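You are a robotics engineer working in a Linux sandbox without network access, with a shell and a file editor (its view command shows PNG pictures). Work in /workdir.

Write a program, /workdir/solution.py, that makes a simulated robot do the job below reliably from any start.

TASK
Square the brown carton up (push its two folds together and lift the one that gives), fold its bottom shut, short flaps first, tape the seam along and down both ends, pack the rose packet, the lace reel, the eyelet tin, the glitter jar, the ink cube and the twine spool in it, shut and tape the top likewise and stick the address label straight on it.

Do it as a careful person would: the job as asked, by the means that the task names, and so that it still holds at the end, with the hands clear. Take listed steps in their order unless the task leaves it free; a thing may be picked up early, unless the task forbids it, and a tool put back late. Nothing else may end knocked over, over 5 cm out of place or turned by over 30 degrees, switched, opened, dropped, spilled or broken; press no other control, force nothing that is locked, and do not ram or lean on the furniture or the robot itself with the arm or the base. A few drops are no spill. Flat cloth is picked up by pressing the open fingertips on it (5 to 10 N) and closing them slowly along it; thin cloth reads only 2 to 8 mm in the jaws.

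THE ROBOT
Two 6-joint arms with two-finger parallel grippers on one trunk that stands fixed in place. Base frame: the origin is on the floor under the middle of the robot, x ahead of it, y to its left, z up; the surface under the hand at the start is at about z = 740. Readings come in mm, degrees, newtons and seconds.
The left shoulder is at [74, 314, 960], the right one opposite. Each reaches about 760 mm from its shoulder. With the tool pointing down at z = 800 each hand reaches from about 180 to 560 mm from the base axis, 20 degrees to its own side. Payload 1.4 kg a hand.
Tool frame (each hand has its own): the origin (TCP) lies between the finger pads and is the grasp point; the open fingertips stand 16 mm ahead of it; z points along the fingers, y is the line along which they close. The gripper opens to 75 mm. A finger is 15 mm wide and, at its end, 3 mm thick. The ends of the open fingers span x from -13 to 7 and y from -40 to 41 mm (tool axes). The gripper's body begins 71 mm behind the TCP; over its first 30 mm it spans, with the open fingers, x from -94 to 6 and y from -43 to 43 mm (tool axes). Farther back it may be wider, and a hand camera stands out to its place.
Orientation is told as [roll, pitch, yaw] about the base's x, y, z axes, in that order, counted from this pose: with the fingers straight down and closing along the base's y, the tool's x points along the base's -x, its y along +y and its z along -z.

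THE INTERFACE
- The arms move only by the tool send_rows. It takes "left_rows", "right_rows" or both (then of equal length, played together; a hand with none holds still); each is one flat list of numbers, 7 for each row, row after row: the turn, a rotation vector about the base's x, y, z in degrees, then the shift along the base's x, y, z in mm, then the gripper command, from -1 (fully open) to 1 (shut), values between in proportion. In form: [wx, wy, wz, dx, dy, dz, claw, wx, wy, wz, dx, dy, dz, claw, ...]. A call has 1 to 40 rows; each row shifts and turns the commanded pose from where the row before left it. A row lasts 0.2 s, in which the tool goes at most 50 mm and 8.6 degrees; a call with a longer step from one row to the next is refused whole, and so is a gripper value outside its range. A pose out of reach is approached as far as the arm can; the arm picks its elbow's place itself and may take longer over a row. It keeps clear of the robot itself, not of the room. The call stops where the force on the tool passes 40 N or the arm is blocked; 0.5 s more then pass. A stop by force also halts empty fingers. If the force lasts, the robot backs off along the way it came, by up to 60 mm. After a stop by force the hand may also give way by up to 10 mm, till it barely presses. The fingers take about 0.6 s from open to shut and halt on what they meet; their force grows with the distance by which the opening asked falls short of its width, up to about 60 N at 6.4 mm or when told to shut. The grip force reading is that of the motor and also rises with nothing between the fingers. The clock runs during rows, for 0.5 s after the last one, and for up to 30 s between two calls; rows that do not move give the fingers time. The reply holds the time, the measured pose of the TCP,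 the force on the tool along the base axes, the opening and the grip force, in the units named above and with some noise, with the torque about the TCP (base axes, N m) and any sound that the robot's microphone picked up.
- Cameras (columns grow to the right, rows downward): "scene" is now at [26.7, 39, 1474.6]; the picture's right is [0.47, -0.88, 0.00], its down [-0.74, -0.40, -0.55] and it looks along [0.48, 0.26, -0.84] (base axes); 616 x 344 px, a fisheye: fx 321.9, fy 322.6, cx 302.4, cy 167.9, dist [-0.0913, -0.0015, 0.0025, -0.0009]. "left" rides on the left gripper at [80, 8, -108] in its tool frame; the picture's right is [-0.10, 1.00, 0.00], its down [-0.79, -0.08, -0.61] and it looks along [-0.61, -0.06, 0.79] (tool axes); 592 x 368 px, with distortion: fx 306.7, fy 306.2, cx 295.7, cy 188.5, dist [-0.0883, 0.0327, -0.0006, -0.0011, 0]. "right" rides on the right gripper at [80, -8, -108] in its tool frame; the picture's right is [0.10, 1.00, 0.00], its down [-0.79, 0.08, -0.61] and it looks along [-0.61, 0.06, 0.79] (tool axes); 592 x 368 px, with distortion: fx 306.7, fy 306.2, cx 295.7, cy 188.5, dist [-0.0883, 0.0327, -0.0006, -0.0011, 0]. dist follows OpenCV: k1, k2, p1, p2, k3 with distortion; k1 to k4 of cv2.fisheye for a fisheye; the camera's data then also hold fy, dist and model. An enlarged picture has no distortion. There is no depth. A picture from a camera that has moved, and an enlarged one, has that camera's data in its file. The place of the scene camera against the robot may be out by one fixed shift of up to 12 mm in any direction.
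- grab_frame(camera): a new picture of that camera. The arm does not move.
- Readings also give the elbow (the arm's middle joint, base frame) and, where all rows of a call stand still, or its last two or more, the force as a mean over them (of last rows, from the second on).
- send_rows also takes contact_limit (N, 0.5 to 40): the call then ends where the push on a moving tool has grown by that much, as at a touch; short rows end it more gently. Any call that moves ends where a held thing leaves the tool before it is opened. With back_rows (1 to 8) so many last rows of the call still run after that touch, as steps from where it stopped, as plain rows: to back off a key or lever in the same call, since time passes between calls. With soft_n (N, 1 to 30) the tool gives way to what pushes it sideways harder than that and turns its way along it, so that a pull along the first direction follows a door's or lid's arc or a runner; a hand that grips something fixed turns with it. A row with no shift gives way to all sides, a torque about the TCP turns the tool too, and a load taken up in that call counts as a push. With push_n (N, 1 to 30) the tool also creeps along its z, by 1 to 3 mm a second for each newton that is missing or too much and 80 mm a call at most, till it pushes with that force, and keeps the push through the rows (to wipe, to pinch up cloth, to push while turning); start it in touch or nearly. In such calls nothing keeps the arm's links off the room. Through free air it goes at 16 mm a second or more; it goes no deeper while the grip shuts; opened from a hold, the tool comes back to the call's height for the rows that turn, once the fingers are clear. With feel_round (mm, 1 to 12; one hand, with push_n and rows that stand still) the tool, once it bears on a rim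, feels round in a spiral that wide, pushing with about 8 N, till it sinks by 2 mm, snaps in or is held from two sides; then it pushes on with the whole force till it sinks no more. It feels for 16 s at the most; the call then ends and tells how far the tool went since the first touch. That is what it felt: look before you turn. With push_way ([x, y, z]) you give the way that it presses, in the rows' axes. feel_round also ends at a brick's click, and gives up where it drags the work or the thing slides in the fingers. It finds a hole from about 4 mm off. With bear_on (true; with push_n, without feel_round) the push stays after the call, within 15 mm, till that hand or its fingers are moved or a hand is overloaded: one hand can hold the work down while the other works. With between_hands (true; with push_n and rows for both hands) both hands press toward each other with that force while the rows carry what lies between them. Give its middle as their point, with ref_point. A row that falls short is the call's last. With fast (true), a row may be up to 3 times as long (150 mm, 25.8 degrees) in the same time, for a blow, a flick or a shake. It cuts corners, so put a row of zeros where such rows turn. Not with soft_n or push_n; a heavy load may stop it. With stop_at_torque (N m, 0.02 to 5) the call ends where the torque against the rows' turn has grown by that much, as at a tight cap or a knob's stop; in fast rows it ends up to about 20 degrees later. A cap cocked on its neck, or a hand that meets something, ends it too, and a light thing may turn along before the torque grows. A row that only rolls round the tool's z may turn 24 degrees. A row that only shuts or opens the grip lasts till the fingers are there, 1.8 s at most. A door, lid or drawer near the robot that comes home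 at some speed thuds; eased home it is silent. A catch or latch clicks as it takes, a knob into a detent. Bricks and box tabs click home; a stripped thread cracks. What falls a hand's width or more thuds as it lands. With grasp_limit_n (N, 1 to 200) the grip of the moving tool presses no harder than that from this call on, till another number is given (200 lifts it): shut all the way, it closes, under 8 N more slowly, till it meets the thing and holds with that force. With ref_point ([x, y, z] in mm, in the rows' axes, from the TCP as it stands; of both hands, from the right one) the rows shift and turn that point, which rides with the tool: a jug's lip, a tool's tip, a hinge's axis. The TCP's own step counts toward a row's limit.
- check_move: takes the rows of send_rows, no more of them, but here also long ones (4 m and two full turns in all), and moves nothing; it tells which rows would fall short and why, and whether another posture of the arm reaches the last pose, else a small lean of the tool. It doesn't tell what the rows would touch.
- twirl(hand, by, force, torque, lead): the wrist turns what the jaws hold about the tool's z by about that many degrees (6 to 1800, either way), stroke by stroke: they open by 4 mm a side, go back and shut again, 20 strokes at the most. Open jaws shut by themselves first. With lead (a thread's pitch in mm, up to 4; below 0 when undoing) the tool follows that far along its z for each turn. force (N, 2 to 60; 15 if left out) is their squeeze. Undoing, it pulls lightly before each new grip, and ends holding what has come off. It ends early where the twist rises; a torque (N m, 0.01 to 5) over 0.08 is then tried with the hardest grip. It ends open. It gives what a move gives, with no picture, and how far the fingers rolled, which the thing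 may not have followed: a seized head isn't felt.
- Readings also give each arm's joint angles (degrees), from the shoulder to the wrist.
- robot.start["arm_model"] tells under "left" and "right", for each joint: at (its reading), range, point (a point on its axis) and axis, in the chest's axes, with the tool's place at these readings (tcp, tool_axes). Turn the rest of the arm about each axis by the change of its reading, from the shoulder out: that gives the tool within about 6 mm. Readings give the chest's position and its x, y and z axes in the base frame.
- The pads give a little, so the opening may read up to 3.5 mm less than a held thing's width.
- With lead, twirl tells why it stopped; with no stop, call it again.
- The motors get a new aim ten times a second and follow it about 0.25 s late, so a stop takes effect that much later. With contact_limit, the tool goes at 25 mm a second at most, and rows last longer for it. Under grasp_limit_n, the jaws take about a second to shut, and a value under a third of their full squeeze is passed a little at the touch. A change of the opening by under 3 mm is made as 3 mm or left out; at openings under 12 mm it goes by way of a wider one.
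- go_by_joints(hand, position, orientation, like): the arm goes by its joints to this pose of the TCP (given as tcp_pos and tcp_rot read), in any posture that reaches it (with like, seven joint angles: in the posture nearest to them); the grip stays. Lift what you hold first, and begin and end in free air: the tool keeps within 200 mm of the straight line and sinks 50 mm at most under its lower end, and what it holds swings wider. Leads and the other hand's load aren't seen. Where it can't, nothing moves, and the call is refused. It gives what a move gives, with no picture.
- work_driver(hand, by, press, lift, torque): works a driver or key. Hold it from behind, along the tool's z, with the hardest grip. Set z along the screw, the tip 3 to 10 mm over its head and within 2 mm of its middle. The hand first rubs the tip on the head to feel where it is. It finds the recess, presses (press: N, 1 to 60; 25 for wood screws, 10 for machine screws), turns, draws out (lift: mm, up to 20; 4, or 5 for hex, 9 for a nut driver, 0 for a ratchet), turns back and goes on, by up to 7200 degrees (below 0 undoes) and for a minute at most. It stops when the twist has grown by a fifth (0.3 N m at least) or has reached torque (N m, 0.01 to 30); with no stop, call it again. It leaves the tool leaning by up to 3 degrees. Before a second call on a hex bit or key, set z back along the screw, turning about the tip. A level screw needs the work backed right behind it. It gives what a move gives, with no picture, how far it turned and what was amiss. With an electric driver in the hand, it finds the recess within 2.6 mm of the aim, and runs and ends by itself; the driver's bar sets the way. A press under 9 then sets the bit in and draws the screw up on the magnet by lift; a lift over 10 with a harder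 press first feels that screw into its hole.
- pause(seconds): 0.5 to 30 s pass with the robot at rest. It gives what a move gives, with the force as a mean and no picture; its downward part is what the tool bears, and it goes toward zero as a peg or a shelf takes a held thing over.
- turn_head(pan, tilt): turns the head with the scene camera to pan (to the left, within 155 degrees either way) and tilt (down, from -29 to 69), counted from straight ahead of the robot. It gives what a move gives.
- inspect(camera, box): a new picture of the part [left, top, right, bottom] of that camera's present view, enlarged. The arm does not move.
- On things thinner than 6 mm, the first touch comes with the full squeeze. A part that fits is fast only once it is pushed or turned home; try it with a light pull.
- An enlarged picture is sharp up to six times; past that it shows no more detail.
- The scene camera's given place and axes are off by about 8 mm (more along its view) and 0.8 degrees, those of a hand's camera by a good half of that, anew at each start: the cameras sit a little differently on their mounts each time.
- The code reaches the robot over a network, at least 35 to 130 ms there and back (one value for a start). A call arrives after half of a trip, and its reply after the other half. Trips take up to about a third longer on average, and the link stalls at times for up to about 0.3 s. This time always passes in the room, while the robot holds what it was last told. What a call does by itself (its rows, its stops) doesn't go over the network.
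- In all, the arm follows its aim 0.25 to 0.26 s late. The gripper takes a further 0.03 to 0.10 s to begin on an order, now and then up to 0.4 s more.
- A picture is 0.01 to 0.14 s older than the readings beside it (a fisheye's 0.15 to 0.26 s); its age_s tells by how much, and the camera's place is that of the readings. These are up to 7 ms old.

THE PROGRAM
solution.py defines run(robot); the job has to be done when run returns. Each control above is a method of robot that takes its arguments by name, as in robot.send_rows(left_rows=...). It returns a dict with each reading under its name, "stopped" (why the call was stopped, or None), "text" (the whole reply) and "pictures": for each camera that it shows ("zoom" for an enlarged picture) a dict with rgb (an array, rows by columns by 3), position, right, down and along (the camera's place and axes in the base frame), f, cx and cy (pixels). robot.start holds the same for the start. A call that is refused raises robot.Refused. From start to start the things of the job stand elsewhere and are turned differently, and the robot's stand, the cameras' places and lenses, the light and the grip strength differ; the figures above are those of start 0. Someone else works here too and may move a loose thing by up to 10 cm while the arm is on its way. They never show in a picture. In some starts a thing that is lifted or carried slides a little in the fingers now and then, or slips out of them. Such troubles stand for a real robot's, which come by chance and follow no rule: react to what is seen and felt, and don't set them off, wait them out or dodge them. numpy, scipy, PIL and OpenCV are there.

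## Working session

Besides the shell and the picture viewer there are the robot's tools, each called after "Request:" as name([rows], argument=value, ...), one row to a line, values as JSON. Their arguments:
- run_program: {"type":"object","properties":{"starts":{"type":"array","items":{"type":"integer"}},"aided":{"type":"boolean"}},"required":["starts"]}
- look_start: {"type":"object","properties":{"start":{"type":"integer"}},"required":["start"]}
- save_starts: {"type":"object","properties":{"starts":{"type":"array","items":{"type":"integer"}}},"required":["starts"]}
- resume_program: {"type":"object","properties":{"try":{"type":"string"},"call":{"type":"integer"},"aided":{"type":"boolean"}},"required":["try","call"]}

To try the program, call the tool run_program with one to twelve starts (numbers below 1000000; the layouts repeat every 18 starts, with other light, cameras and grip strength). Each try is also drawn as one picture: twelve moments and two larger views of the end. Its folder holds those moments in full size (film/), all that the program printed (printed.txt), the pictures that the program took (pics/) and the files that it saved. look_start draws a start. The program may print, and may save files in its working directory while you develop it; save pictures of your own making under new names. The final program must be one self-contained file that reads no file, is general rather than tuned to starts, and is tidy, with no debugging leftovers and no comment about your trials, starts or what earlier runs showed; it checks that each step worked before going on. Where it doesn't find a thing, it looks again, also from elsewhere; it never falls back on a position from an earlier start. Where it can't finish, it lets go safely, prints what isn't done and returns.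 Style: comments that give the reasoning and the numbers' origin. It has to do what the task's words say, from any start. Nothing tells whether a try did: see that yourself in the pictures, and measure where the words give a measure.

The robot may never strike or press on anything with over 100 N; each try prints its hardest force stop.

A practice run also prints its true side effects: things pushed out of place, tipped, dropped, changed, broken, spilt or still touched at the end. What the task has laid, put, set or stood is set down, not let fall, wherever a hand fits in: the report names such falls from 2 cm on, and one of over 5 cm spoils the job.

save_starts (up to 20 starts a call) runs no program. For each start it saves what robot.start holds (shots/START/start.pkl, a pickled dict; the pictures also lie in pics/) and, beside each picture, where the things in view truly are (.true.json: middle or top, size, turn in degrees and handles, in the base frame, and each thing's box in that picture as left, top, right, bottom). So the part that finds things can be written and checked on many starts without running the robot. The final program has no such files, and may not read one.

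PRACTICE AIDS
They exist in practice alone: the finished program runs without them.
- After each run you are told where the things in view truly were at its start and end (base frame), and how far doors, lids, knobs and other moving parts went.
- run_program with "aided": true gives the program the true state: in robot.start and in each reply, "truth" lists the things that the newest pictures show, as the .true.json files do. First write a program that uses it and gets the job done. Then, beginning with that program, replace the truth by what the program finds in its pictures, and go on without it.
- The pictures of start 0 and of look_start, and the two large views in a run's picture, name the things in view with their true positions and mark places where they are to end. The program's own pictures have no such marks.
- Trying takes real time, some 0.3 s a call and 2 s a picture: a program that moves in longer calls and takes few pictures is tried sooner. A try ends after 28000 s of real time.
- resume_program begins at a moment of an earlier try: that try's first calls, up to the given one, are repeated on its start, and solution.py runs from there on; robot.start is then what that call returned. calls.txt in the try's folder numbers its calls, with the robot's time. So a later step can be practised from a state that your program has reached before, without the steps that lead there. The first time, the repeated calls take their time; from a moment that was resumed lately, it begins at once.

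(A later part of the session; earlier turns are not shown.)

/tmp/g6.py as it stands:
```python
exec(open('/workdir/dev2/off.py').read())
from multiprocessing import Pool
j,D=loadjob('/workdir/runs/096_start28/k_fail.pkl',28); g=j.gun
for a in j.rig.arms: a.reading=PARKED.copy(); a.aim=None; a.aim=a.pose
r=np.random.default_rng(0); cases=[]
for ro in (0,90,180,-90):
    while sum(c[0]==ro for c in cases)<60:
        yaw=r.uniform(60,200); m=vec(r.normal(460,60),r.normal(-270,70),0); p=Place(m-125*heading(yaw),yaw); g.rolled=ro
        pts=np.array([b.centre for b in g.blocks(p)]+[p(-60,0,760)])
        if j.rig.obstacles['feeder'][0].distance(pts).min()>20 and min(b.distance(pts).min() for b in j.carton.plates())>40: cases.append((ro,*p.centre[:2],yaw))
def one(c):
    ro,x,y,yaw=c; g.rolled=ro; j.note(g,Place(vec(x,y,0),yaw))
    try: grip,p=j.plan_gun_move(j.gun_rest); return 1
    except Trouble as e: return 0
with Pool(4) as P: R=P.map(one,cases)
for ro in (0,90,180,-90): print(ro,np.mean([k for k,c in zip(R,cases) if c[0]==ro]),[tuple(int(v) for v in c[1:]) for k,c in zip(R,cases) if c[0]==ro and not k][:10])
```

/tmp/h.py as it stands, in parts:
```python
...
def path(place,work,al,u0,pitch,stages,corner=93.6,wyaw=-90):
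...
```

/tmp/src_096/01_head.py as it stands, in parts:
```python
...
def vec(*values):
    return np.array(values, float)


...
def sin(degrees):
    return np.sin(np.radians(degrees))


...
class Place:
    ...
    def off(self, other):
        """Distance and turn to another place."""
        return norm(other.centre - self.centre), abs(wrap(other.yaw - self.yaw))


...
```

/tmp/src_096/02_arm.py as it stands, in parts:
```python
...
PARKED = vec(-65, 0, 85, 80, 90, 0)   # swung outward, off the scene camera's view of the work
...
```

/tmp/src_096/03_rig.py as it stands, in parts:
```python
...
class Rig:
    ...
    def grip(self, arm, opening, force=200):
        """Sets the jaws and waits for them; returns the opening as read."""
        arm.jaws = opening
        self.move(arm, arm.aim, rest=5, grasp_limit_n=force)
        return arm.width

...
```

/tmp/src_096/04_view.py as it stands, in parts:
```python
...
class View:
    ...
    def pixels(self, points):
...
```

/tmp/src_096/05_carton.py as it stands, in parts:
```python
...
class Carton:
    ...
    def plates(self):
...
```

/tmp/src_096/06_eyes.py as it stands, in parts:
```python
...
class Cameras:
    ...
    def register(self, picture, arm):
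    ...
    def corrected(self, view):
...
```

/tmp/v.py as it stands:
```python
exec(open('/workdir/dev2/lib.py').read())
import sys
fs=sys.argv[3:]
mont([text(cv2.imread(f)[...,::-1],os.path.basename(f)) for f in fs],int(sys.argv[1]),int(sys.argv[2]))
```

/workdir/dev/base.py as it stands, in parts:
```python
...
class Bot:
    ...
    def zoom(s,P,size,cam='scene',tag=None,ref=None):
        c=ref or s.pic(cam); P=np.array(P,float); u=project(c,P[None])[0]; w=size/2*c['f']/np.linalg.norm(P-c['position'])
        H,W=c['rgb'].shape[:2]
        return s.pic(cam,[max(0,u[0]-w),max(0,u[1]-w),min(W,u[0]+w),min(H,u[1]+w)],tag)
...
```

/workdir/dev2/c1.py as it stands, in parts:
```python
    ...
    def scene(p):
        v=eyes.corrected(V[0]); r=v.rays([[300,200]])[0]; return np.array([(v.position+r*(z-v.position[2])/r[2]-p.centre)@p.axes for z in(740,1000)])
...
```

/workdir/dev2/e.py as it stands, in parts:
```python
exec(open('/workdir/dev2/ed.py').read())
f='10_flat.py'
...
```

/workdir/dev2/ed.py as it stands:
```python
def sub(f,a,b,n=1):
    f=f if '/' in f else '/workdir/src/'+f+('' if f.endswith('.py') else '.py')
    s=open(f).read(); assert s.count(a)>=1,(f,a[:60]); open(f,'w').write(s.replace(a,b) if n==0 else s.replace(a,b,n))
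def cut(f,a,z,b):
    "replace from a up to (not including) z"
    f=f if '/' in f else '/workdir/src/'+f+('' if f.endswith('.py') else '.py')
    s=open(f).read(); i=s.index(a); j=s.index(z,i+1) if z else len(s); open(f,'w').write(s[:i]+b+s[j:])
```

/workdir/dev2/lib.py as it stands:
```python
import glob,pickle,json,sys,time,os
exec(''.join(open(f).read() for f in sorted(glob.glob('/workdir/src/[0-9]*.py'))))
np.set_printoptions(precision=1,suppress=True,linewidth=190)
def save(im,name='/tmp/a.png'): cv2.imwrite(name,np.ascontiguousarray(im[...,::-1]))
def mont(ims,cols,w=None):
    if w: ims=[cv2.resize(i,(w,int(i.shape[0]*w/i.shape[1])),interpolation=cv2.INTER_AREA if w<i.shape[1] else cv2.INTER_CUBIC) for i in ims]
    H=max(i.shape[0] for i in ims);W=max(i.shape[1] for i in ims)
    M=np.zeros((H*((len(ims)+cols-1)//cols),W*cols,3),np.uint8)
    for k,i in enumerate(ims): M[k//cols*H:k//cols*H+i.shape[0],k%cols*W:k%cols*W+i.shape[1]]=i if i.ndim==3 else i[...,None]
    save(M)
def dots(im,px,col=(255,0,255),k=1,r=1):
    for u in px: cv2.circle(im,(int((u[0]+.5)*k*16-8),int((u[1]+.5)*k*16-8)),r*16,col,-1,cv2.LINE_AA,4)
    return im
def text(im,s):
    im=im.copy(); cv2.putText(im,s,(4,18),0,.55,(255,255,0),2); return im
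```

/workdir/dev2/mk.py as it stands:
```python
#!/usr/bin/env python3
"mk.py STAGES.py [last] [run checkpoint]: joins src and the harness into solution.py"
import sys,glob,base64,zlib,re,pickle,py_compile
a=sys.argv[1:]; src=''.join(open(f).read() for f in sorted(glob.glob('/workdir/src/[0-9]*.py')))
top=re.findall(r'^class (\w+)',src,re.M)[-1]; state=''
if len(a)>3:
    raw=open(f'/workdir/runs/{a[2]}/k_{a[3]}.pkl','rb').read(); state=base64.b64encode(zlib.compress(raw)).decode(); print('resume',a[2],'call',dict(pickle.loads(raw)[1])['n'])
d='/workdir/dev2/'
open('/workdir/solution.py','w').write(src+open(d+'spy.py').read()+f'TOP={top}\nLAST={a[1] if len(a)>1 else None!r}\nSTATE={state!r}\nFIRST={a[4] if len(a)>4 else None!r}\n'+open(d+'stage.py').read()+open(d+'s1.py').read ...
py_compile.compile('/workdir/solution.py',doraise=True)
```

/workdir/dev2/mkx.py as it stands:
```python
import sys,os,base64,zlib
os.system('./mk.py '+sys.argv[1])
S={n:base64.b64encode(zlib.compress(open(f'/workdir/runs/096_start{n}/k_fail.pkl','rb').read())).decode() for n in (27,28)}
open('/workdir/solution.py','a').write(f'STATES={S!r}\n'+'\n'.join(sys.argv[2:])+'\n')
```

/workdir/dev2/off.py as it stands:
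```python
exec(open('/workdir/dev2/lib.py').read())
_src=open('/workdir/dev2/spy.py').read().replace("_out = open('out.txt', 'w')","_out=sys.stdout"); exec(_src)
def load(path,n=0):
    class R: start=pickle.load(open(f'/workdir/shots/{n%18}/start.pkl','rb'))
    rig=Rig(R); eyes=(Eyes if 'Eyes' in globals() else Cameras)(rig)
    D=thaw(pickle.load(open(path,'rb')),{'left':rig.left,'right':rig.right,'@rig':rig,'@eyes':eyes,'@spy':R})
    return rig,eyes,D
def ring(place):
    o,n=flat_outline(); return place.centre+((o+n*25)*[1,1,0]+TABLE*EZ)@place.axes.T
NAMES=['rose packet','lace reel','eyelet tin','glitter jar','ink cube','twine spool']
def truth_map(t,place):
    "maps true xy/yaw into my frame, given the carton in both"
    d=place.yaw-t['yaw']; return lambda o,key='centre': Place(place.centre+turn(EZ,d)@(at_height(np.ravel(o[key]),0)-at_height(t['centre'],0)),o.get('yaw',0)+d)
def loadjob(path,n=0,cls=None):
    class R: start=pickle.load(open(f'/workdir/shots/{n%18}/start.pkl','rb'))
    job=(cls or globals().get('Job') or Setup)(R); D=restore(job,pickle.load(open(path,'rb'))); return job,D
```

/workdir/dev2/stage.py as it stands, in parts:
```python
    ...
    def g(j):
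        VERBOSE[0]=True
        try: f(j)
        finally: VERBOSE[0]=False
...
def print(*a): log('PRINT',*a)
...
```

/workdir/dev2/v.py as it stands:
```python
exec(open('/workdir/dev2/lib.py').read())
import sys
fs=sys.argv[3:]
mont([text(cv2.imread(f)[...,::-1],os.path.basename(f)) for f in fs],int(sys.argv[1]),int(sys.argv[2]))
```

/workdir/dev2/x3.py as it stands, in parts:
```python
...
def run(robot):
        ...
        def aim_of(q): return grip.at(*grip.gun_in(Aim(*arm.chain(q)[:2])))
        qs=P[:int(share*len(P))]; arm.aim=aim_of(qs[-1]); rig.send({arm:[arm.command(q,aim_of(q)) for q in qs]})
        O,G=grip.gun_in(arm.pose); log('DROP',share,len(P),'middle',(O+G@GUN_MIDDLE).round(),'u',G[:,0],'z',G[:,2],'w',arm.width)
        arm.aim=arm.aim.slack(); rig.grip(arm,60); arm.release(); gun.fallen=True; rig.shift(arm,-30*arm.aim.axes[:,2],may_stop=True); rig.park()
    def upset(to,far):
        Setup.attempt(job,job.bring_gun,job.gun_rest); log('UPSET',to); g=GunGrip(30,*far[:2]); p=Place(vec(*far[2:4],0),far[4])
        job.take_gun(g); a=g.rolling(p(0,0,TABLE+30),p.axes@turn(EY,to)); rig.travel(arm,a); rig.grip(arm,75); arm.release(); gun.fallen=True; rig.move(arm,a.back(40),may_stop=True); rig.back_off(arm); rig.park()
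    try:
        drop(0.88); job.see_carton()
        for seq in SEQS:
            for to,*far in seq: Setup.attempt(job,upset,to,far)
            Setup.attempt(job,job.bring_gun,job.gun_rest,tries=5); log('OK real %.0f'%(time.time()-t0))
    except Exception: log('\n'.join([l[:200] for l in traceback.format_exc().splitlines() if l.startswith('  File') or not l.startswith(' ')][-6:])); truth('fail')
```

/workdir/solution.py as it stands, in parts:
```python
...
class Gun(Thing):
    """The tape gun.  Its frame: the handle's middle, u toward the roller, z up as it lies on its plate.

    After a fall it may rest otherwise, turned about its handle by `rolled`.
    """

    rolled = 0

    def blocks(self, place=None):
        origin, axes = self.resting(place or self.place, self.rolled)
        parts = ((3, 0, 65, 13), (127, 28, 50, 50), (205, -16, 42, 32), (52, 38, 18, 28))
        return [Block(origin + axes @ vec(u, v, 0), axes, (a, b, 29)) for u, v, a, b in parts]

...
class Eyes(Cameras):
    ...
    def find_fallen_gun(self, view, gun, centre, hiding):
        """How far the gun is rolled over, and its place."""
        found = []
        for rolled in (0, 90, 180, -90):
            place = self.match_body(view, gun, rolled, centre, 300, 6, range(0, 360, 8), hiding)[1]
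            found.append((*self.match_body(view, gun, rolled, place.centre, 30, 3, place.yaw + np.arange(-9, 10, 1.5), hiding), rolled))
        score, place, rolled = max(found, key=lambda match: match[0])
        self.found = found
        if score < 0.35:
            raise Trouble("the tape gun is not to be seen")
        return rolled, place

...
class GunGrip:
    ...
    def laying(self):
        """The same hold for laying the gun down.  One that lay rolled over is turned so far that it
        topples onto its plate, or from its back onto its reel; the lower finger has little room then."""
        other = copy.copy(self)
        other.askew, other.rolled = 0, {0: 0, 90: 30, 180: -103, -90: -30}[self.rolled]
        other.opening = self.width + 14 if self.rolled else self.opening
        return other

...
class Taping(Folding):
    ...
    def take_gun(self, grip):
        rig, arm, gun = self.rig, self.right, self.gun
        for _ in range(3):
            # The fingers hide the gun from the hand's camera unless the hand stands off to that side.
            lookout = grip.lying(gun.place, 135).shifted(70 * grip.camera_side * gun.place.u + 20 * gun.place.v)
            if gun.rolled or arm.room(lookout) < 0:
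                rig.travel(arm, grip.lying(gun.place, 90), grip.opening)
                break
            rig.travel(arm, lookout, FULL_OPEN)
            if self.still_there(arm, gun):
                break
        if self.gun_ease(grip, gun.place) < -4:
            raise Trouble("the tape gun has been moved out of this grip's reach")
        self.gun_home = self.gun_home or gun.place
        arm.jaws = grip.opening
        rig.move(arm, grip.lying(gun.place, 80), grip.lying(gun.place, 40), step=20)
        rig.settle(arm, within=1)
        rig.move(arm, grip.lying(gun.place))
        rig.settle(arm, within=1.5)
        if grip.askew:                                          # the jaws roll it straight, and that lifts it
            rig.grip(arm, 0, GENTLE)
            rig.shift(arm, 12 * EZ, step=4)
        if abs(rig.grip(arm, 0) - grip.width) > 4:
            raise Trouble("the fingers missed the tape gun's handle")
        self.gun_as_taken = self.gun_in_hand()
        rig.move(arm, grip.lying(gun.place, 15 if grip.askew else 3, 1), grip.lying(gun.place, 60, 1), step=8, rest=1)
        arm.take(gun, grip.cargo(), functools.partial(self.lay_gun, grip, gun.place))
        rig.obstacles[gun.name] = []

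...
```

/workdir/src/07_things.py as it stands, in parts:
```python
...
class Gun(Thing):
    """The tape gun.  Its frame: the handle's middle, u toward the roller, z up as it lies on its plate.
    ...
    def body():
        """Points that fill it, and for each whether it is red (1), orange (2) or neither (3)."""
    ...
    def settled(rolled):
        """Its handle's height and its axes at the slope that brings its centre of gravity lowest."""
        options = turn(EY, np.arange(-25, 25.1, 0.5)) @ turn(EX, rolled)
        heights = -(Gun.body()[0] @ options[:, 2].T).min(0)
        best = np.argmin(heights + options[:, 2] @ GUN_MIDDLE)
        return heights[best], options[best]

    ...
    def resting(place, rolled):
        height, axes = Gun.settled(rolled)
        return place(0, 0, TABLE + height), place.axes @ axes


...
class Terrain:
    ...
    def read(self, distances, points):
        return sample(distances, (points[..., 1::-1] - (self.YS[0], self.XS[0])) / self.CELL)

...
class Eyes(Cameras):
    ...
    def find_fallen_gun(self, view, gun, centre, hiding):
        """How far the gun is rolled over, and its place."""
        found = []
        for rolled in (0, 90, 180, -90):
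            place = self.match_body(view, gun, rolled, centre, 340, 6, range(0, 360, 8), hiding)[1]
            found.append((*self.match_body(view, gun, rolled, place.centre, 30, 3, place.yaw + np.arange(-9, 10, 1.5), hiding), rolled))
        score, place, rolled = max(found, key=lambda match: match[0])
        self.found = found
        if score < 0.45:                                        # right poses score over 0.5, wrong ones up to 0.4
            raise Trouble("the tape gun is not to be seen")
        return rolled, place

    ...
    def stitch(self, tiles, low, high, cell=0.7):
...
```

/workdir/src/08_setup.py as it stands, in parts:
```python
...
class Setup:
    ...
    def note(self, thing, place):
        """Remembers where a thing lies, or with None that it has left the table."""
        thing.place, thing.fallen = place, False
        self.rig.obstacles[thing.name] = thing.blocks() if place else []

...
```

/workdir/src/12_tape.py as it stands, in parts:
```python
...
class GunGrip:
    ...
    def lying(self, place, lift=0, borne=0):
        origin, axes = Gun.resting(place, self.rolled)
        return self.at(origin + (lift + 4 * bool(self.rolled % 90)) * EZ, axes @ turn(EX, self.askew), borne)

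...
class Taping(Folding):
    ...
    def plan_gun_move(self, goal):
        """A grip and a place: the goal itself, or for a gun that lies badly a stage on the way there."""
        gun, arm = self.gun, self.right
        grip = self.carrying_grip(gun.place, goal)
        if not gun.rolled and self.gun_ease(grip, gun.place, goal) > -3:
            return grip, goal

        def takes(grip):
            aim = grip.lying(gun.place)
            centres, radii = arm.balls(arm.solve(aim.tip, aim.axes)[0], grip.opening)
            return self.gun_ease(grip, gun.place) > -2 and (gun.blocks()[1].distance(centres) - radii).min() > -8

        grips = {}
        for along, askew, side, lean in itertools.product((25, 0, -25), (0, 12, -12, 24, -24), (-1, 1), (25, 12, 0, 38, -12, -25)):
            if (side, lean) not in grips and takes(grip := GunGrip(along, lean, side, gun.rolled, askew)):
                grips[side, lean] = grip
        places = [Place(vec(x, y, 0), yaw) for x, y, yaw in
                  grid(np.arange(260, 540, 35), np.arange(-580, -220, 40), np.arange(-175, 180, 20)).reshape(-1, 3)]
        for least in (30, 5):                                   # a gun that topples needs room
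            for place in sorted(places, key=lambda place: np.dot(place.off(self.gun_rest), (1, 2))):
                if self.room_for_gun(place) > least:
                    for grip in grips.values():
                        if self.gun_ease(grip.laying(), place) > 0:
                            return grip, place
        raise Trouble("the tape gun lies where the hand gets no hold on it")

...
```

Request:
resume_program(try="096_start28", call=402, aided=true)

```text
start 28: the program ran to its end; ended at 963 s after 98 calls; force stops 0; side effects: none; picture: runs/108_start28/film.png
truly, at the start (base frame, mm): brown carton middle [432.0, -135.0, 742.0], turned -111.0 degrees; rose packet middle [452.0, 77.0, 757.0], turned -31.0 degrees; brown carton inside top [391.0, -119.0, 828.0], turned -111.0 degrees; lace reel middle [282.0, 84.0, 753.0], turned 2.0 degrees; eyelet tin middle [553.0, 292.0, 753.0], turned 52.0 degrees; glitter jar middle [267.0, 237.0, 759.0], turned -160.0 degrees; ink cube middle [574.0, 18.0, 752.0], turned 120.0 degrees; twine spool middle [547.0, 154.0, 759.0], turned -22.0 degrees; address label middle [695.0, -306.0, 815.0], turned -117.0 degrees; second stapler arm middle [416.0, 335.0, 781.0], turned to -0.0 degrees (shut 0.0, open 9.0); brown carton front bottom flap middle [345.0, -102.0, 742.0], turned to 0.0 degrees (shut 90.0, open 0.0); brown carton left bottom flap middle [361.0, -70.0, 749.0], turned to 0.0 degrees (shut 90.0, open 0.0); brown carton back bottom flap middle [284.0, -260.0, 752.0], turned to 0.0 degrees (shut 90.0, open 0.0); brown carton left wall middle [445.0, -103.0, 749.0], turned to 2.0 degrees (shut 90.0, open 0.0); brown carton back wall middle [371.0, -294.0, 752.0], turned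 to 178.0 degrees (shut 90.0, open 0.0); stapler middle [415.0, 335.0, 756.0], turned -5.0 degrees
truly, at the end (base frame, mm): brown carton middle [411.0, -106.0, 876.0], turned 4.0 degrees; rose packet middle [378.0, 259.0, 757.0], turned -7.0 degrees; brown carton inside top [404.0, -20.0, 921.0], turned 4.0 degrees; lace reel middle [312.0, 175.0, 753.0], turned 19.0 degrees; eyelet tin middle [553.0, 292.0, 753.0], turned 52.0 degrees; glitter jar middle [267.0, 237.0, 759.0], turned -160.0 degrees; ink cube middle [285.0, 333.0, 752.0], turned 129.0 degrees; twine spool middle [473.0, 256.0, 759.0], turned -12.0 degrees; address label middle [695.0, -306.0, 815.0], turned -117.0 degrees; parcel tape roll middle [435.0, -740.0, 764.0], turned -90.0 degrees; second stapler arm middle [416.0, 335.0, 781.0], turned to -0.0 degrees (shut 0.0, open 9.0)
truly, parts that move: second stapler arm turns from 0 (shut) to 9 (open) degrees: -0 at the start, -0 to -0 on the way, -0 at the end; brown carton front bottom flap turns from 90 (shut) to 0 (open) degrees: 0 at the start, 0 to 90.4 on the way, 90.4 at the end; brown carton left bottom flap turns from 90 (shut) to 0 (open) degrees: 0 at the start, 0 to 97.5 on the way, 97.5 at the end; brown carton back bottom flap turns from 90 (shut) to 0 (open) degrees: 0 at the start, 0 to 90.5 on the way, 90.5 at the end; brown carton left wall turns from 90 (shut) to 0 (open) degrees: 2 at the start, 2 to 87.8 on the way, 87.8 at the end; brown carton back wall turns from 90 (shut) to 0 (open) degrees: 178 at the start, 92.2 to 178 on the way, 92.2 at the end; brown carton back top flap turns from 90 (shut) to 0 (open) degrees: 1.4 at the start, 1.4 to 1.4 on the way, 1.4 at the end; brown carton left top flap turns from 90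 (shut) to 0 (open) degrees: 1.2 at the start, 1.2 to 1.2 on the way, 1.2 at the end
```

```bash
cd /workdir; cut -c1-150 runs/108_start28/out.txt | grep -v "still\|^ line" | head -70
```

```text
DROP 0.88 34 middle [ 412. -299.  914.] u [ 0.1  1.  -0.2] z [-0.4  0.2  0.9] w 21.8
  see 8 [398.4 -37.1] 1.0 corner 87.3 [92. 92.] [90.  90.1]  score 0.78 off 1 0
  @ seen 9 t822 [411.0, -106.0, 876.0] 4.0 90
  saw 0 [ 512.5 -448. ] 112 0:0.73 90:0.20 180:0.25 -90:0.29
   seen 15 w 59.8 | true
  take along 25 lean 0 side 1 askew 0 ease 13
   taken 24 w 21.8 | true [495.0, -349.0, 827.0] [[550.0, -427.0, 827.0]] 115.0 0
  lay 0 [ 330. -460.] 65.0
  saw 0 [ 328.  -464.5] 64
   seen 34 w 55.8 | true [384.0, -361.0, 769.0] [[366.0, -454.0, 769.0]] 68.0 0
  take along 30 lean 25 side -1 askew 0 ease 20
   taken 44 w 21.8 | true [386.0, -361.0, 828.0] [[367.0, -454.0, 827.0]] 68.0 0
  lay 0 [ 325. -440.] 65.0
  saw 0 [ 321. -441.] 64
   seen 53 w 55.8 | true [377.0, -338.0, 769.0] [[357.0, -431.0, 769.0]] 68.0 0
UPSET 115
  take along 30 lean 22 side 1 askew 0 ease 21
   taken 62 w 21.8 | true [378.0, -338.0, 828.0] [[358.0, -431.0, 828.0]] 67.0 0
PRINT At 931 s: the tape gun is not to be seen.
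  @ trouble 72 t931 [411.0, -106.0, 876.0] 4.0 90
PRINT At 937 s: the tape gun is not to be seen.
  @ trouble 78 t937 [411.0, -106.0, 876.0] 4.0 90
PRINT At 944 s: the tape gun is not to be seen.
  @ trouble 84 t944 [411.0, -106.0, 876.0] 4.0 90
PRINT At 950 s: the tape gun is not to be seen.
  @ trouble 90 t950 [411.0, -106.0, 876.0] 4.0 90
PRINT At 957 s: the tape gun is not to be seen.
  @ trouble 96 t957 [411.0, -106.0, 876.0] 4.0 90
  File "solution.py", line 1359, in attempt
  File "solution.py", line 2363, in bring_gun
  File "solution.py", line 2993, in see_gun
  File "solution.py", line 2281, in see_gun
  File "solution.py", line 1265, in find_fallen_gun
<run_path>.Trouble: the tape gun is not to be seen
   fail 98 w 75.0 | true
```

```bash
cd /workdir/runs/108_start28; python3 ../../dev2/v.py 3 616 g098_fail.png $(ls film/* | tail -5 | head -2); sed -n '464,472p' calls.txt
```

```text
464 912.4 s grab_frame
465 918.8 s send_rows
466 920.9 s send_rows
467 922.4 s send_rows
468 926.1 s send_rows
469 930.7 s send_rows
470 930.8 s inspect
471 930.8 s inspect
472 930.9 s inspect
```

View /tmp/a.png

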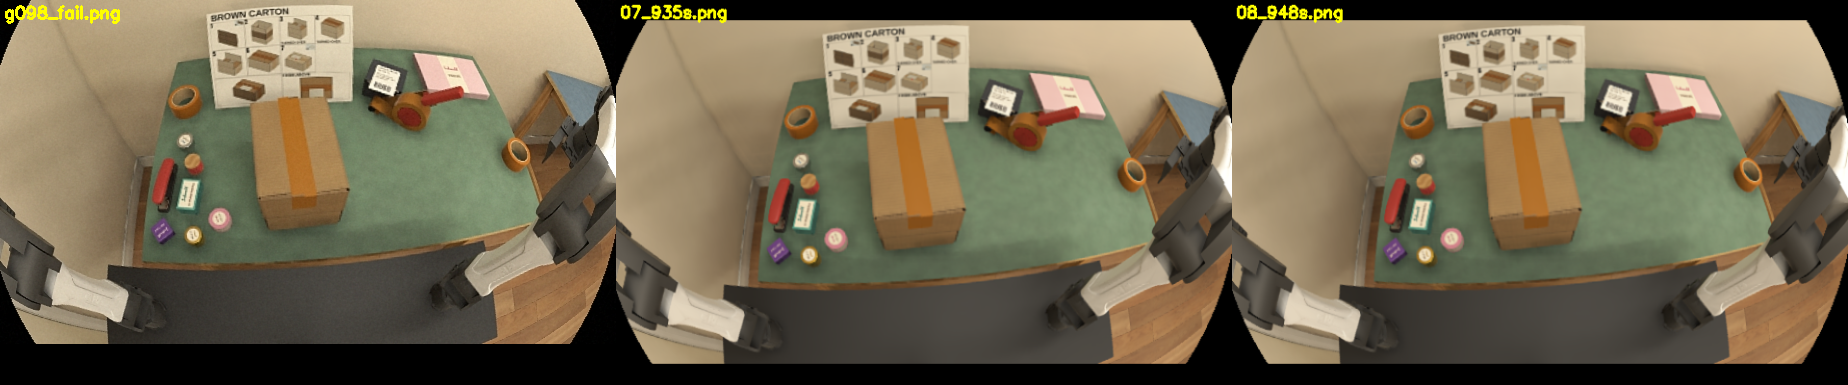

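```bash
cd /workdir/dev2; python3 - <<'EOF'
exec(open('/workdir/dev2/ed.py').read())
sub('07_things','np.arange(-25, 25.1, 0.5)','np.arange(-15, 55, 0.5)')
sub('12_tape','(25, 12, 0, 38, -12, -25)):','(25, 12, 0, 38, -12, -25, 50, 62)):')
sub('12_tape','''            if (side, lean) not in grips and takes(''','''            if (side, lean) not in grips and (along + 62) * sin(lean) < 56 and takes(''')
EOF
ls ../runs/108_start28/pics | tail -12; cat > /tmp/g8.py <<'EOF'
exec(open('/workdir/dev2/off.py').read())
import json,glob
from PIL import Image
j,D=loadjob('/workdir/runs/096_start28/k_fail.pkl',28); g=j.gun
for a in j.rig.arms: a.reading=PARKED.copy(); a.aim=None; a.aim=a.pose
def pic(f):
    d=json.load(open(f[:-4]+'.json')); d['rgb']=np.array(Image.open(f).convert('RGB')); return j.eyes.register(d,None)
for r in (0,90,180,-90,30,-30,-103): h,A=Gun.settled(r); print(r,round(h),round(np.degrees(np.arcsin(-A[2,0])),1))
for run in ('108','106'):
    Z=sorted(glob.glob(f'/workdir/runs/{run}_start28/pics/*zoom.png'))[-4:]; j.eyes.latest['scene']=pic(sorted(glob.glob(f'/workdir/runs/{run}_start28/pics/*scene.png'))[-1])
    v=j.eyes.stitch([j.eyes.corrected(pic(f)) for f in Z],(170,-820),(830,-60))
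    g.rolled,p=j.eyes.find_fallen_gun(v,g,vec(420,-430,0),j.carton.plates()); print(g.rolled,p.centre,p.yaw,[(f[2],round(f[0],2)) for f in j.eyes.found]); j.note(g,p)
    try: grip,p=j.plan_gun_move(j.gun_rest); print(grip.tip-16*grip.axes[:,2],grip.camera_side,grip.askew,grip.lying(g.place).axes[:,2],p.centre,p.yaw)
    except Trouble as e: print(e)
EOF
python3 /tmp/g8.py; python3 /tmp/g6.py
```

```text
544_zoom.json
544_zoom.png
545_zoom.json
545_zoom.png
546_zoom.json
546_zoom.png
547_zoom.json
547_zoom.png
548_scene.json
548_scene.png
550_scene.json
550_scene.png
0 29 -0.0
90 18 -6.5
180 29 -0.0
-90 167 49.0
30 32 -4.0
-30 60 -0.0
-103 168 48.0
-90 [ 507. -442.    0.] 47.0 [(0, np.float32(0.39)), (90, np.float32(0.23)), (180, np.float32(0.25)), (-90, np.float32(0.64))]
[0. 0. 0.] 1 -12 [ 0.1 -0.1 -1. ] [ 330. -380.    0.] 25.0
0 0.9666666666666667 [(749, -208, 174), (639, -251, 192)]
90 0.7833333333333333 [(600, -198, 198), (648, -258, 197), (587, -183, 184), (612, -464, 134), (589, -206, 191), (602, -234, 182), (537, -626, 138), (656, -225, 190), (562, -252, 185), (613, -427, 156)]
180 0.9166666666666666 [(643, -251, 193), (658, -210, 191), (611, -166, 198), (655, -191, 184), (618, -457, 175)]
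-90 0.9833333333333333 [(617, -238, 83)]Traceback (most recent call last):
  File "/tmp/g8.py", line 12, in <module>
    g.rolled,p=j.eyes.find_fallen_gun(v,g,vec(420,-430,0),j.carton.plates()); print(g.rolled,p.centre,p.yaw,[(f[2],round(f[0],2)) for f in j.eyes.found]); j.note(g,p)
               ~~~~~~~~~~~~~~~~~~~~~~^^^^^^^^^^^^^^^^^^^^^^^^^^^^^^^^^^^^^^^
  File "<string>", line 1265, in find_fallen_gun
Trouble: the tape gun is not to be seen
```

```bash
cd /workdir/dev2; python3 mkx.py x3.py "SEQS=[[(115,22,1,560,-380,-150)],[(115,35,-1,500,-250,-120)],[(100,22,1,500,-500,120)]]"; sed -i 's/drop(0.88); job.see_carton()/job.lay_gun(grip,job.gun_rest) if 0 else drop(0.93); job.see_carton()/' ../solution.py
```

```text
(no output)
```

Request:
resume_program(try="096_start28", call=402, aided=true)

```text
start 28: the program ran to its end; ended at 960 s after 92 calls; force stops 0; side effects: none; picture: runs/109_start28/film.png
truly, at the start (base frame, mm): brown carton middle [432.0, -135.0, 742.0], turned -111.0 degrees; rose packet middle [452.0, 77.0, 757.0], turned -31.0 degrees; brown carton inside top [391.0, -119.0, 828.0], turned -111.0 degrees; lace reel middle [282.0, 84.0, 753.0], turned 2.0 degrees; eyelet tin middle [553.0, 292.0, 753.0], turned 52.0 degrees; glitter jar middle [267.0, 237.0, 759.0], turned -160.0 degrees; ink cube middle [574.0, 18.0, 752.0], turned 120.0 degrees; twine spool middle [547.0, 154.0, 759.0], turned -22.0 degrees; address label middle [695.0, -306.0, 815.0], turned -117.0 degrees; second stapler arm middle [416.0, 335.0, 781.0], turned to -0.0 degrees (shut 0.0, open 9.0); brown carton front bottom flap middle [345.0, -102.0, 742.0], turned to 0.0 degrees (shut 90.0, open 0.0); brown carton left bottom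 flap middle [361.0, -70.0, 749.0], turned to 0.0 degrees (shut 90.0, open 0.0); brown carton back bottom flap middle [284.0, -260.0, 752.0], turned to 0.0 degrees (shut 90.0, open 0.0); brown carton left wall middle [445.0, -103.0, 749.0], turned to 2.0 degrees (shut 90.0, open 0.0); brown carton back wall middle [371.0, -294.0, 752.0], turned to 178.0 degrees (shut 90.0, open 0.0); stapler middle [415.0, 335.0, 756.0], turned -5.0 degrees
truly, at the end (base frame, mm): brown carton middle [411.0, -106.0, 876.0], turned 4.0 degrees; rose packet middle [378.0, 259.0, 757.0], turned -7.0 degrees; brown carton inside top [404.0, -20.0, 921.0], turned 4.0 degrees; lace reel middle [312.0, 175.0, 753.0], turned 19.0 degrees; eyelet tin middle [553.0, 292.0, 753.0], turned 52.0 degrees; glitter jar middle [267.0, 237.0, 759.0], turned -160.0 degrees; ink cube middle [285.0, 333.0, 752.0], turned 129.0 degrees; twine spool middle [473.0, 256.0, 759.0], turned -12.0 degrees; address label middle [695.0, -306.0, 815.0], turned -117.0 degrees; red tape gun middle [435.0, -504.0, 789.0], turned 36.0 degrees; parcel tape roll middle [435.0, -740.0, 764.0], turned -90.0 degrees; second stapler arm middle [416.0, 335.0, 781.0], turned to -0.0 degrees (shut 0.0, open 9.0)
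truly, parts that move: second stapler arm turns from 0 (shut) to 9 (open) degrees: -0 at the start, -0 to -0 on the way, -0 at the end; brown carton front bottom flap turns from 90 (shut) to 0 (open) degrees: 0 at the start, 0 to 90.4 on the way, 90.4 at the end; brown carton left bottom flap turns from 90 (shut) to 0 (open) degrees: 0 at the start, 0 to 97.5 on the way, 97.5 at the end; brown carton back bottom flap turns from 90 (shut) to 0 (open) degrees: 0 at the start, 0 to 90.5 on the way, 90.5 at the end; brown carton left wall turns from 90 (shut) to 0 (open) degrees: 2 at the start, 2 to 87.8 on the way, 87.8 at the end; brown carton back wall turns from 90 (shut) to 0 (open) degrees: 178 at the start, 92.2 to 178 on the way, 92.2 at the end; brown carton back top flap turns from 90 (shut) to 0 (open) degrees: 1.4 at the start, 1.4 to 1.4 on the way, 1.4 at the end; brown carton left top flap turns from 90 (shut) to 0 (open) degrees: 1.2 at the start, 1.2 to 1.2 on the way, 1.2 at the end
```

```bash
cd /workdir; cut -c1-150 runs/109_start28/out.txt | grep -v "still\|^ line" | head -90
```

```text
DROP 0.93 34 middle [ 398. -314.  875.] u [ 0.2  1.  -0.1] z [-0.2  0.2  1. ] w 21.8
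  see 9 [397.5 -36.9] 1.1 corner 87.7 [92. 92.] [89.9 90.1]  score 0.92 off 1 0
  @ seen 10 t822 [411.0, -106.0, 876.0] 4.0 90
  saw 0 [ 369.5 -459. ] 54 0:0.68 90:0.25 180:0.25 -90:0.22
   seen 16 w 59.8 | true [442.0, -358.0, 769.0] [[406.0, -446.0, 769.0]] 57.0 0
  take along 30 lean 25 side -1 askew 0 ease 25
   taken 25 w 21.8 | true [442.0, -357.0, 826.0] [[405.0, -444.0, 826.0]] 57.0 0
  lay 0 [ 325. -440.] 65.0
  saw 0 [ 323.5 -439. ] 64
   seen 33 w 55.8 | true [379.0, -336.0, 769.0] [[360.0, -429.0, 769.0]] 68.0 0
UPSET 115
  take along 30 lean 22 side 1 askew 0 ease 21
   taken 45 w 21.8 | true [381.0, -336.0, 828.0] [[361.0, -429.0, 828.0]] 68.0 1
  saw -90 [ 453. -481.] 31 0:0.36 90:0.28 180:0.25 -90:0.62
   seen 55 w 75.0 | true [530.0, -432.0, 827.0] [[492.0, -464.0, 908.0]] 40.0 90
  take along 0 lean 50 side 1 askew -12 ease 7
PRINT At 920 s: the fingers missed the tape gun's handle.
  @ trouble 63 t920 [411.0, -106.0, 876.0] 4.0 90 fbf=90.4 rbf=97.3 | r [-3.5  2.2 -4.1] F[-0. -0. -3.] w34.6
PRINT At 931 s: the tape gun is not to be seen.
  @ trouble 72 t931 [411.0, -106.0, 876.0] 4.0 90
PRINT At 938 s: the tape gun is not to be seen.
  @ trouble 78 t938 [411.0, -106.0, 876.0] 4.0 90
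PRINT At 946 s: the tape gun is not to be seen.
  @ trouble 84 t946 [411.0, -106.0, 876.0] 4.0 90
PRINT At 953 s: the tape gun is not to be seen.
  @ trouble 90 t953 [411.0, -106.0, 876.0] 4.0 90
  File "solution.py", line 1359, in attempt
  File "solution.py", line 2363, in bring_gun
  File "solution.py", line 2993, in see_gun
  File "solution.py", line 2281, in see_gun
  File "solution.py", line 1265, in find_fallen_gun
<run_path>.Trouble: the tape gun is not to be seen
   fail 92 w 66.7 | true [435.0, -504.0, 789.0] [[360.0, -560.0, 772.0]] 36.0 90
```

```bash
cd /workdir/dev2; cat > /tmp/g8.py <<'EOF'
exec(open('/workdir/dev2/off.py').read())
import json,glob
from PIL import Image
j,D=loadjob('/workdir/runs/096_start28/k_fail.pkl',28); g=j.gun
for a in j.rig.arms: a.reading=PARKED.copy(); a.aim=None; a.aim=a.pose
def pic(f):
    d=json.load(open(f[:-4]+'.json')); d['rgb']=np.array(Image.open(f).convert('RGB')); return j.eyes.register(d,None)
ims=[]
for run,k in (('109',-1),('109',-5),('108',-1),('106',-4),('100',-1)):
    Z=sorted(glob.glob(f'/workdir/runs/{run}_start28/pics/*zoom.png')); n=[int(os.path.basename(f)[:3]) for f in Z]
    starts=[i for i in range(len(n)-3) if n[i+3]==n[i]+3 and (i+4==len(n) or n[i+4]!=n[i]+4)]; Z=Z[starts[k]:starts[k]+4]
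    j.eyes.latest['scene']=pic([f for f in sorted(glob.glob(f'/workdir/runs/{run}_start28/pics/*scene.png')) if f>Z[-1]][0])
    v=j.eyes.stitch([j.eyes.corrected(pic(f)) for f in Z],(170,-820),(830,-60))
    try: j.eyes.find_fallen_gun(v,g,vec(420,-430,0),j.carton.plates())
    except Trouble as e: print(e)
    print(run,[(f[2],round(float(f[0]),2),f[1].centre[:2],f[1].yaw) for f in j.eyes.found]); s,p,ro=max(j.eyes.found,key=lambda f:f[0])
    O,G=g.resting(p,ro); P,K=g.body(); px=v.pixels(O+P@G.T); im=v.rgb.copy(); m=np.zeros(im.shape[:2],np.uint8)
    order=np.argsort((P@G.T)[:,2])
    for q,k_ in zip(px[order][::3],K[order][::3]): cv2.circle(m,(int(q[0]),int(q[1])),2,int(k_),-1)
    for k_,c in ((1,(255,255,255)),(2,(0,255,255)),(3,(0,0,255))): cv2.drawContours(im,cv2.findContours((m==k_).astype(np.uint8),cv2.RETR_EXTERNAL,cv2.CHAIN_APPROX_NONE)[0],-1,c,1)
    c=px.mean(0).astype(int); im=cv2.copyMakeBorder(im,300,300,300,300,0); cv2.imwrite(f'/tmp/f{len(ims)}.png',im[c[1]+20:c[1]+580,c[0]+20:c[0]+580,::-1]); ims.append(1)
EOF
sed -i '1a import os' /tmp/g8.py; python3 /tmp/g8.py; python3 v.py 3 560 /tmp/f[0-4].png
```

```text
the tape gun is not to be seen
109 [(0, 0.36, array([ 507., -754.]), 167.0), (90, 0.4, array([ 327., -571.]), 38.5), (180, 0.25, array([ 309., -577.]), 193.5), (-90, 0.37, array([ 375., -535.]), 31.0)]
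109 [(0, 0.36, array([ 507., -754.]), 167.0), (90, 0.28, array([ 564., -322.]), 243.5), (180, 0.25, array([ 474., -661.]), 237.0), (-90, 0.62, array([ 453., -481.]), 31.0)]
108 [(0, 0.39, array([ 642., -610.]), 93.0), (90, 0.23, array([ 651., -589.]), 278.5), (180, 0.25, array([ 474., -661.]), 237.0), (-90, 0.64, array([ 507., -442.]), 47.0)]
the tape gun is not to be seen
106 [(0, 0.27, array([ 192., -721.]), 48.0), (90, 0.38, array([ 354., -523.]), 227.5), (180, 0.17, array([ 201., -718.]), 177.5), (-90, 0.01, array([ 114., -652.]), 303.5)]
100 [(0, 0.3, array([ 414., -436.]), 17.5), (90, 0.22, array([ 408., -430.]), 72.0), (180, 0.53, array([ 411., -430.]), 38.5), (-90, 0.22, array([ 312., -370.]), 303.5)]
```

View /tmp/a.png

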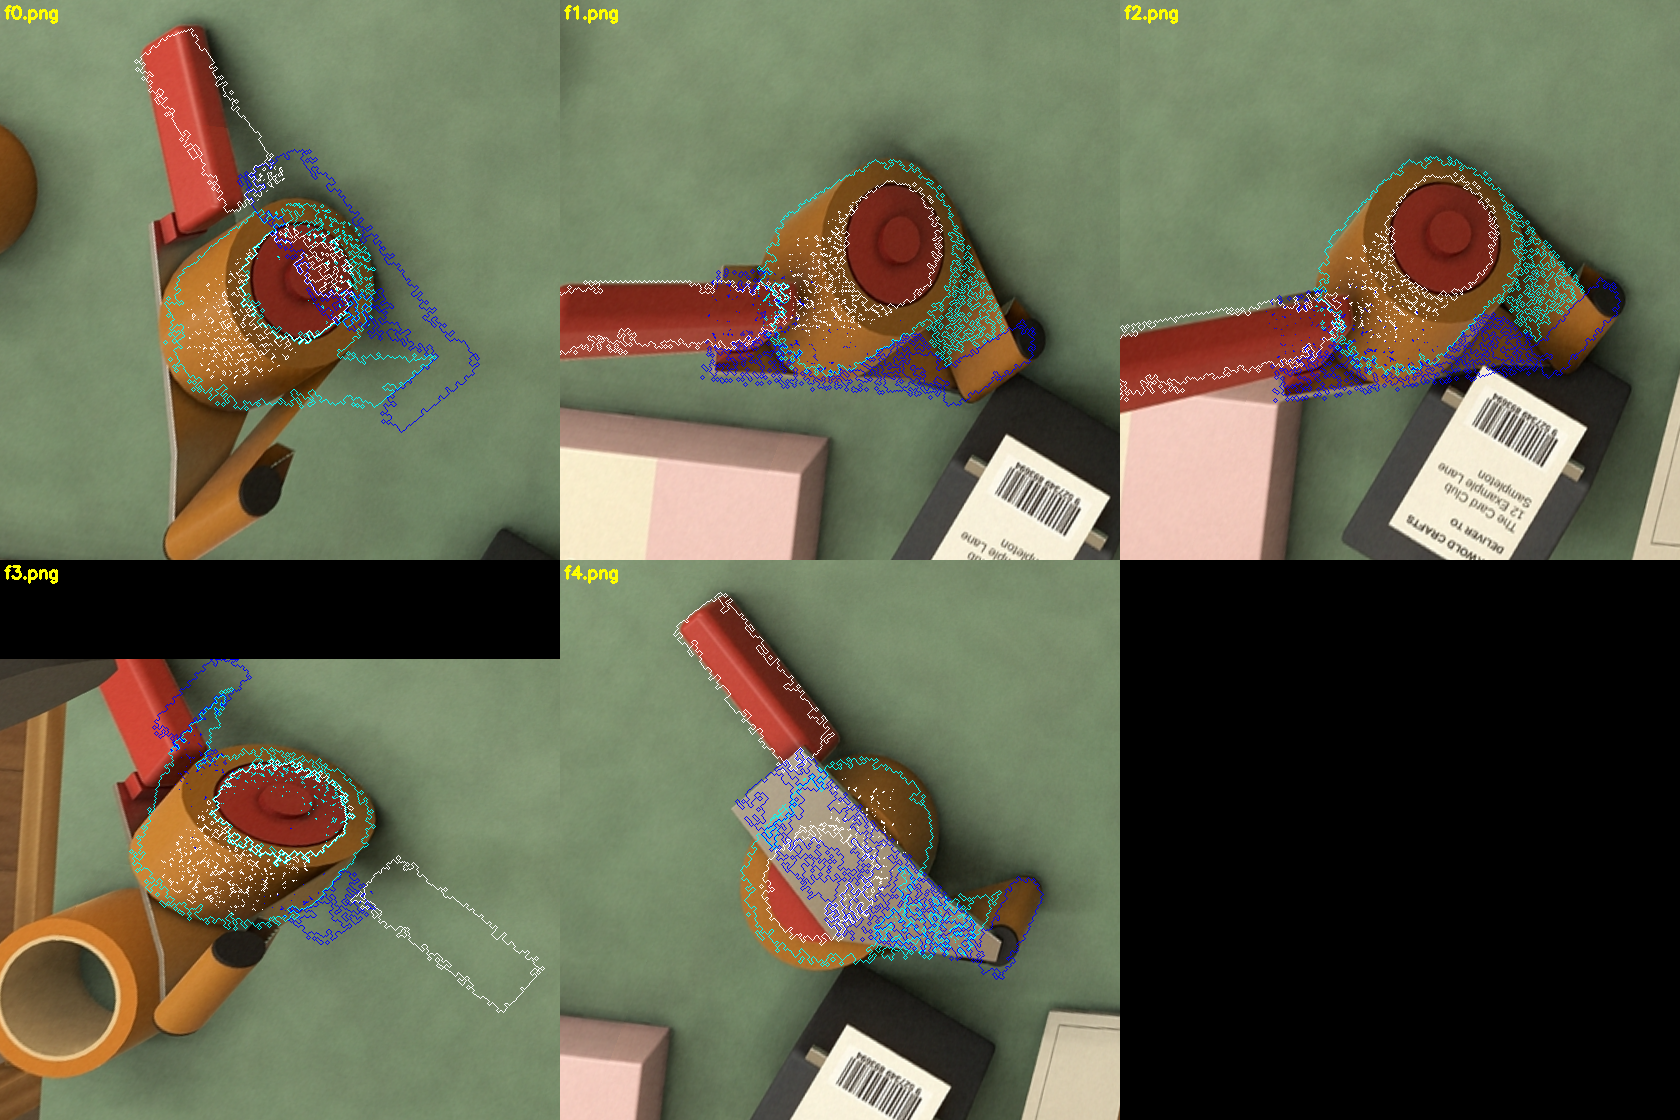

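```bash
cd /workdir/dev2; python3 - <<'EOF'
exec(open('/workdir/dev2/ed.py').read())
sub('07_things','np.arange(-15, 55, 0.5)','np.arange(-25, 55 if rolled <= 180 else 0, 0.5)')
sub('07_things','''turned about its handle by `rolled`.
''','''turned about its handle by `rolled`.  On its reel it
    rocks over either onto its nose, which counts as -90, or onto its handle, which counts as 270.
''')
sub('07_things','for rolled in (0, 90, 180, -90):','for rolled in (0, 90, 180, 270, -90):')
sub('12_tape','{0: 0, 90: 30, 180: -103, -90: -30}','{0: 0, 90: 30, 180: 257, 270: -25, -90: -25}')
sub('12_tape','grip.width) > 4:','grip.width) > 4 + abs(grip.askew) / 3:')
EOF
python3 /tmp/g8.py; sed -i 's/(0,90,180,-90)/(90,180,270,-90)/g' /tmp/g6.py; python3 /tmp/g6.py;  python3 mkx.py x3.py "SEQS=[[(115,22,1,560,-380,-150)],[(115,35,-1,500,-250,-120)],[(100,22,1,500,-500,120)]]"; sed -i 's/drop(0.88); job.see_carton()/drop(0.93); job.see_carton()/' ../solution.py
```

```text
109 [(0, 0.36, array([ 507., -754.]), 167.0), (90, 0.4, array([ 327., -571.]), 38.5), (180, 0.25, array([ 309., -577.]), 193.5), (270, 0.61, array([ 321., -571.]), 31.5), (-90, 0.37, array([ 375., -535.]), 31.0)]
109 [(0, 0.36, array([ 507., -754.]), 167.0), (90, 0.28, array([ 564., -322.]), 243.5), (180, 0.25, array([ 474., -661.]), 237.0), (270, 0.39, array([ 558., -556.]), 99.0), (-90, 0.62, array([ 453., -481.]), 31.0)]
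108 [(0, 0.39, array([ 642., -610.]), 93.0), (90, 0.23, array([ 651., -589.]), 278.5), (180, 0.25, array([ 474., -661.]), 237.0), (270, 0.4, array([ 480., -499.]), 54.0), (-90, 0.64, array([ 507., -442.]), 47.0)]
the tape gun is not to be seen
106 [(0, 0.27, array([ 192., -721.]), 48.0), (90, 0.38, array([ 354., -523.]), 227.5), (180, 0.17, array([ 201., -718.]), 177.5), (270, 0.44, array([ 192., -718.]), 49.5), (-90, 0.01, array([ 114., -652.]), 303.5)]
100 [(0, 0.3, array([ 414., -436.]), 17.5), (90, 0.22, array([ 408., -430.]), 72.0), (180, 0.53, array([ 411., -430.]), 38.5), (270, 0.26, array([ 402., -427.]), 195.0), (-90, 0.22, array([ 312., -370.]), 303.5)]
90 0.8833333333333333 [(596, -167, 194), (631, -231, 195), (581, -262, 180), (644, -236, 197), (749, -208, 174), (639, -251, 192), (617, -444, 141)]
180 0.9666666666666667 [(648, -258, 197), (656, -225, 190)]
270 0.8333333333333334 [(643, -251, 193), (658, -210, 191), (611, -166, 198), (592, -174, 198), (655, -191, 184), (609, -412, 123), (597, -464, 145), (585, -449, 191), (618, -457, 175), (579, -267, 179)]
-90 0.9833333333333333 [(617, -238, 83)]
```

```bash
cd /workdir/dev2; python3 - <<'EOF'
exec(open('/workdir/dev2/ed.py').read())
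sub('07_things','if score < 0.45:  ','if score < 0.42:  ')
EOF
python3 mkx.py x3.py "SEQS=[[(115,22,1,560,-380,-150)],[(115,35,-1,500,-250,-120)],[(100,22,1,500,-500,120)]]"; sed -i 's/drop(0.88); job.see_carton()/drop(0.93); job.see_carton()/' ../solution.py
```

```text
(no output)
```

Request:
resume_program(try="096_start28", call=402, aided=true)

```text
start 28: the program ran to its end; ended at 1278 s after 247 calls; force stops 5, the hardest at 64 N; side effects: none; picture: runs/110_start28/film.png
truly, at the start (base frame, mm): brown carton middle [432.0, -135.0, 742.0], turned -111.0 degrees; rose packet middle [452.0, 77.0, 757.0], turned -31.0 degrees; brown carton inside top [391.0, -119.0, 828.0], turned -111.0 degrees; lace reel middle [282.0, 84.0, 753.0], turned 2.0 degrees; eyelet tin middle [553.0, 292.0, 753.0], turned 52.0 degrees; glitter jar middle [267.0, 237.0, 759.0], turned -160.0 degrees; ink cube middle [574.0, 18.0, 752.0], turned 120.0 degrees; twine spool middle [547.0, 154.0, 759.0], turned -22.0 degrees; address label middle [695.0, -306.0, 815.0], turned -117.0 degrees; second stapler arm middle [416.0, 335.0, 781.0], turned to -0.0 degrees (shut 0.0, open 9.0); brown carton front bottom flap middle [345.0, -102.0, 742.0], turned to 0.0 degrees (shut 90.0, open 0.0); brown carton left bottom flap middle [361.0, -70.0, 749.0], turned to 0.0 degrees (shut 90.0, open 0.0); brown carton back bottom flap middle [284.0, -260.0, 752.0], turned to 0.0 degrees (shut 90.0, open 0.0); brown carton left wall middle [445.0, -103.0, 749.0], turned to 2.0 degrees (shut 90.0, open 0.0); brown carton back wall middle [371.0, -294.0, 752.0], turned to 178.0 degrees (shut 90.0, open 0.0); stapler middle [415.0, 335.0, 756.0], turned -5.0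 degrees
truly, at the end (base frame, mm): brown carton middle [411.0, -106.0, 876.0], turned 4.0 degrees; rose packet middle [378.0, 259.0, 757.0], turned -7.0 degrees; brown carton inside top [404.0, -20.0, 921.0], turned 4.0 degrees; lace reel middle [312.0, 175.0, 753.0], turned 19.0 degrees; eyelet tin middle [553.0, 292.0, 753.0], turned 52.0 degrees; glitter jar middle [267.0, 237.0, 759.0], turned -160.0 degrees; ink cube middle [285.0, 333.0, 752.0], turned 129.0 degrees; twine spool middle [473.0, 256.0, 759.0], turned -12.0 degrees; address label middle [695.0, -306.0, 815.0], turned -117.0 degrees; red tape gun middle [446.0, -487.0, 789.0], turned 35.0 degrees; parcel tape roll middle [435.0, -740.0, 764.0], turned -90.0 degrees; second stapler arm middle [416.0, 335.0, 781.0], turned to -0.0 degrees (shut 0.0, open 9.0)
truly, parts that move: second stapler arm turns from 0 (shut) to 9 (open) degrees: -0 at the start, -0 to -0 on the way, -0 at the end; brown carton front bottom flap turns from 90 (shut) to 0 (open) degrees: 0 at the start, 0 to 90.4 on the way, 90.4 at the end; brown carton left bottom flap turns from 90 (shut) to 0 (open) degrees: 0 at the start, 0 to 97.5 on the way, 97.5 at the end; brown carton back bottom flap turns from 90 (shut) to 0 (open) degrees: 0 at the start, 0 to 90.5 on the way, 90.5 at the end; brown carton left wall turns from 90 (shut) to 0 (open) degrees: 2 at the start, 2 to 87.8 on the way, 87.8 at the end; brown carton back wall turns from 90 (shut) to 0 (open) degrees: 178 at the start, 92.2 to 178 on the way, 92.2 at the end; brown carton back top flap turns from 90 (shut) to 0 (open) degrees: 1.4 at the start, 1.4 to 1.4 on the way, 1.4 at the end; brown carton left top flap turns from 90 (shut) to 0 (open) degrees: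 1.2 at the start, 1.2 to 1.2 on the way, 1.2 at the end
```

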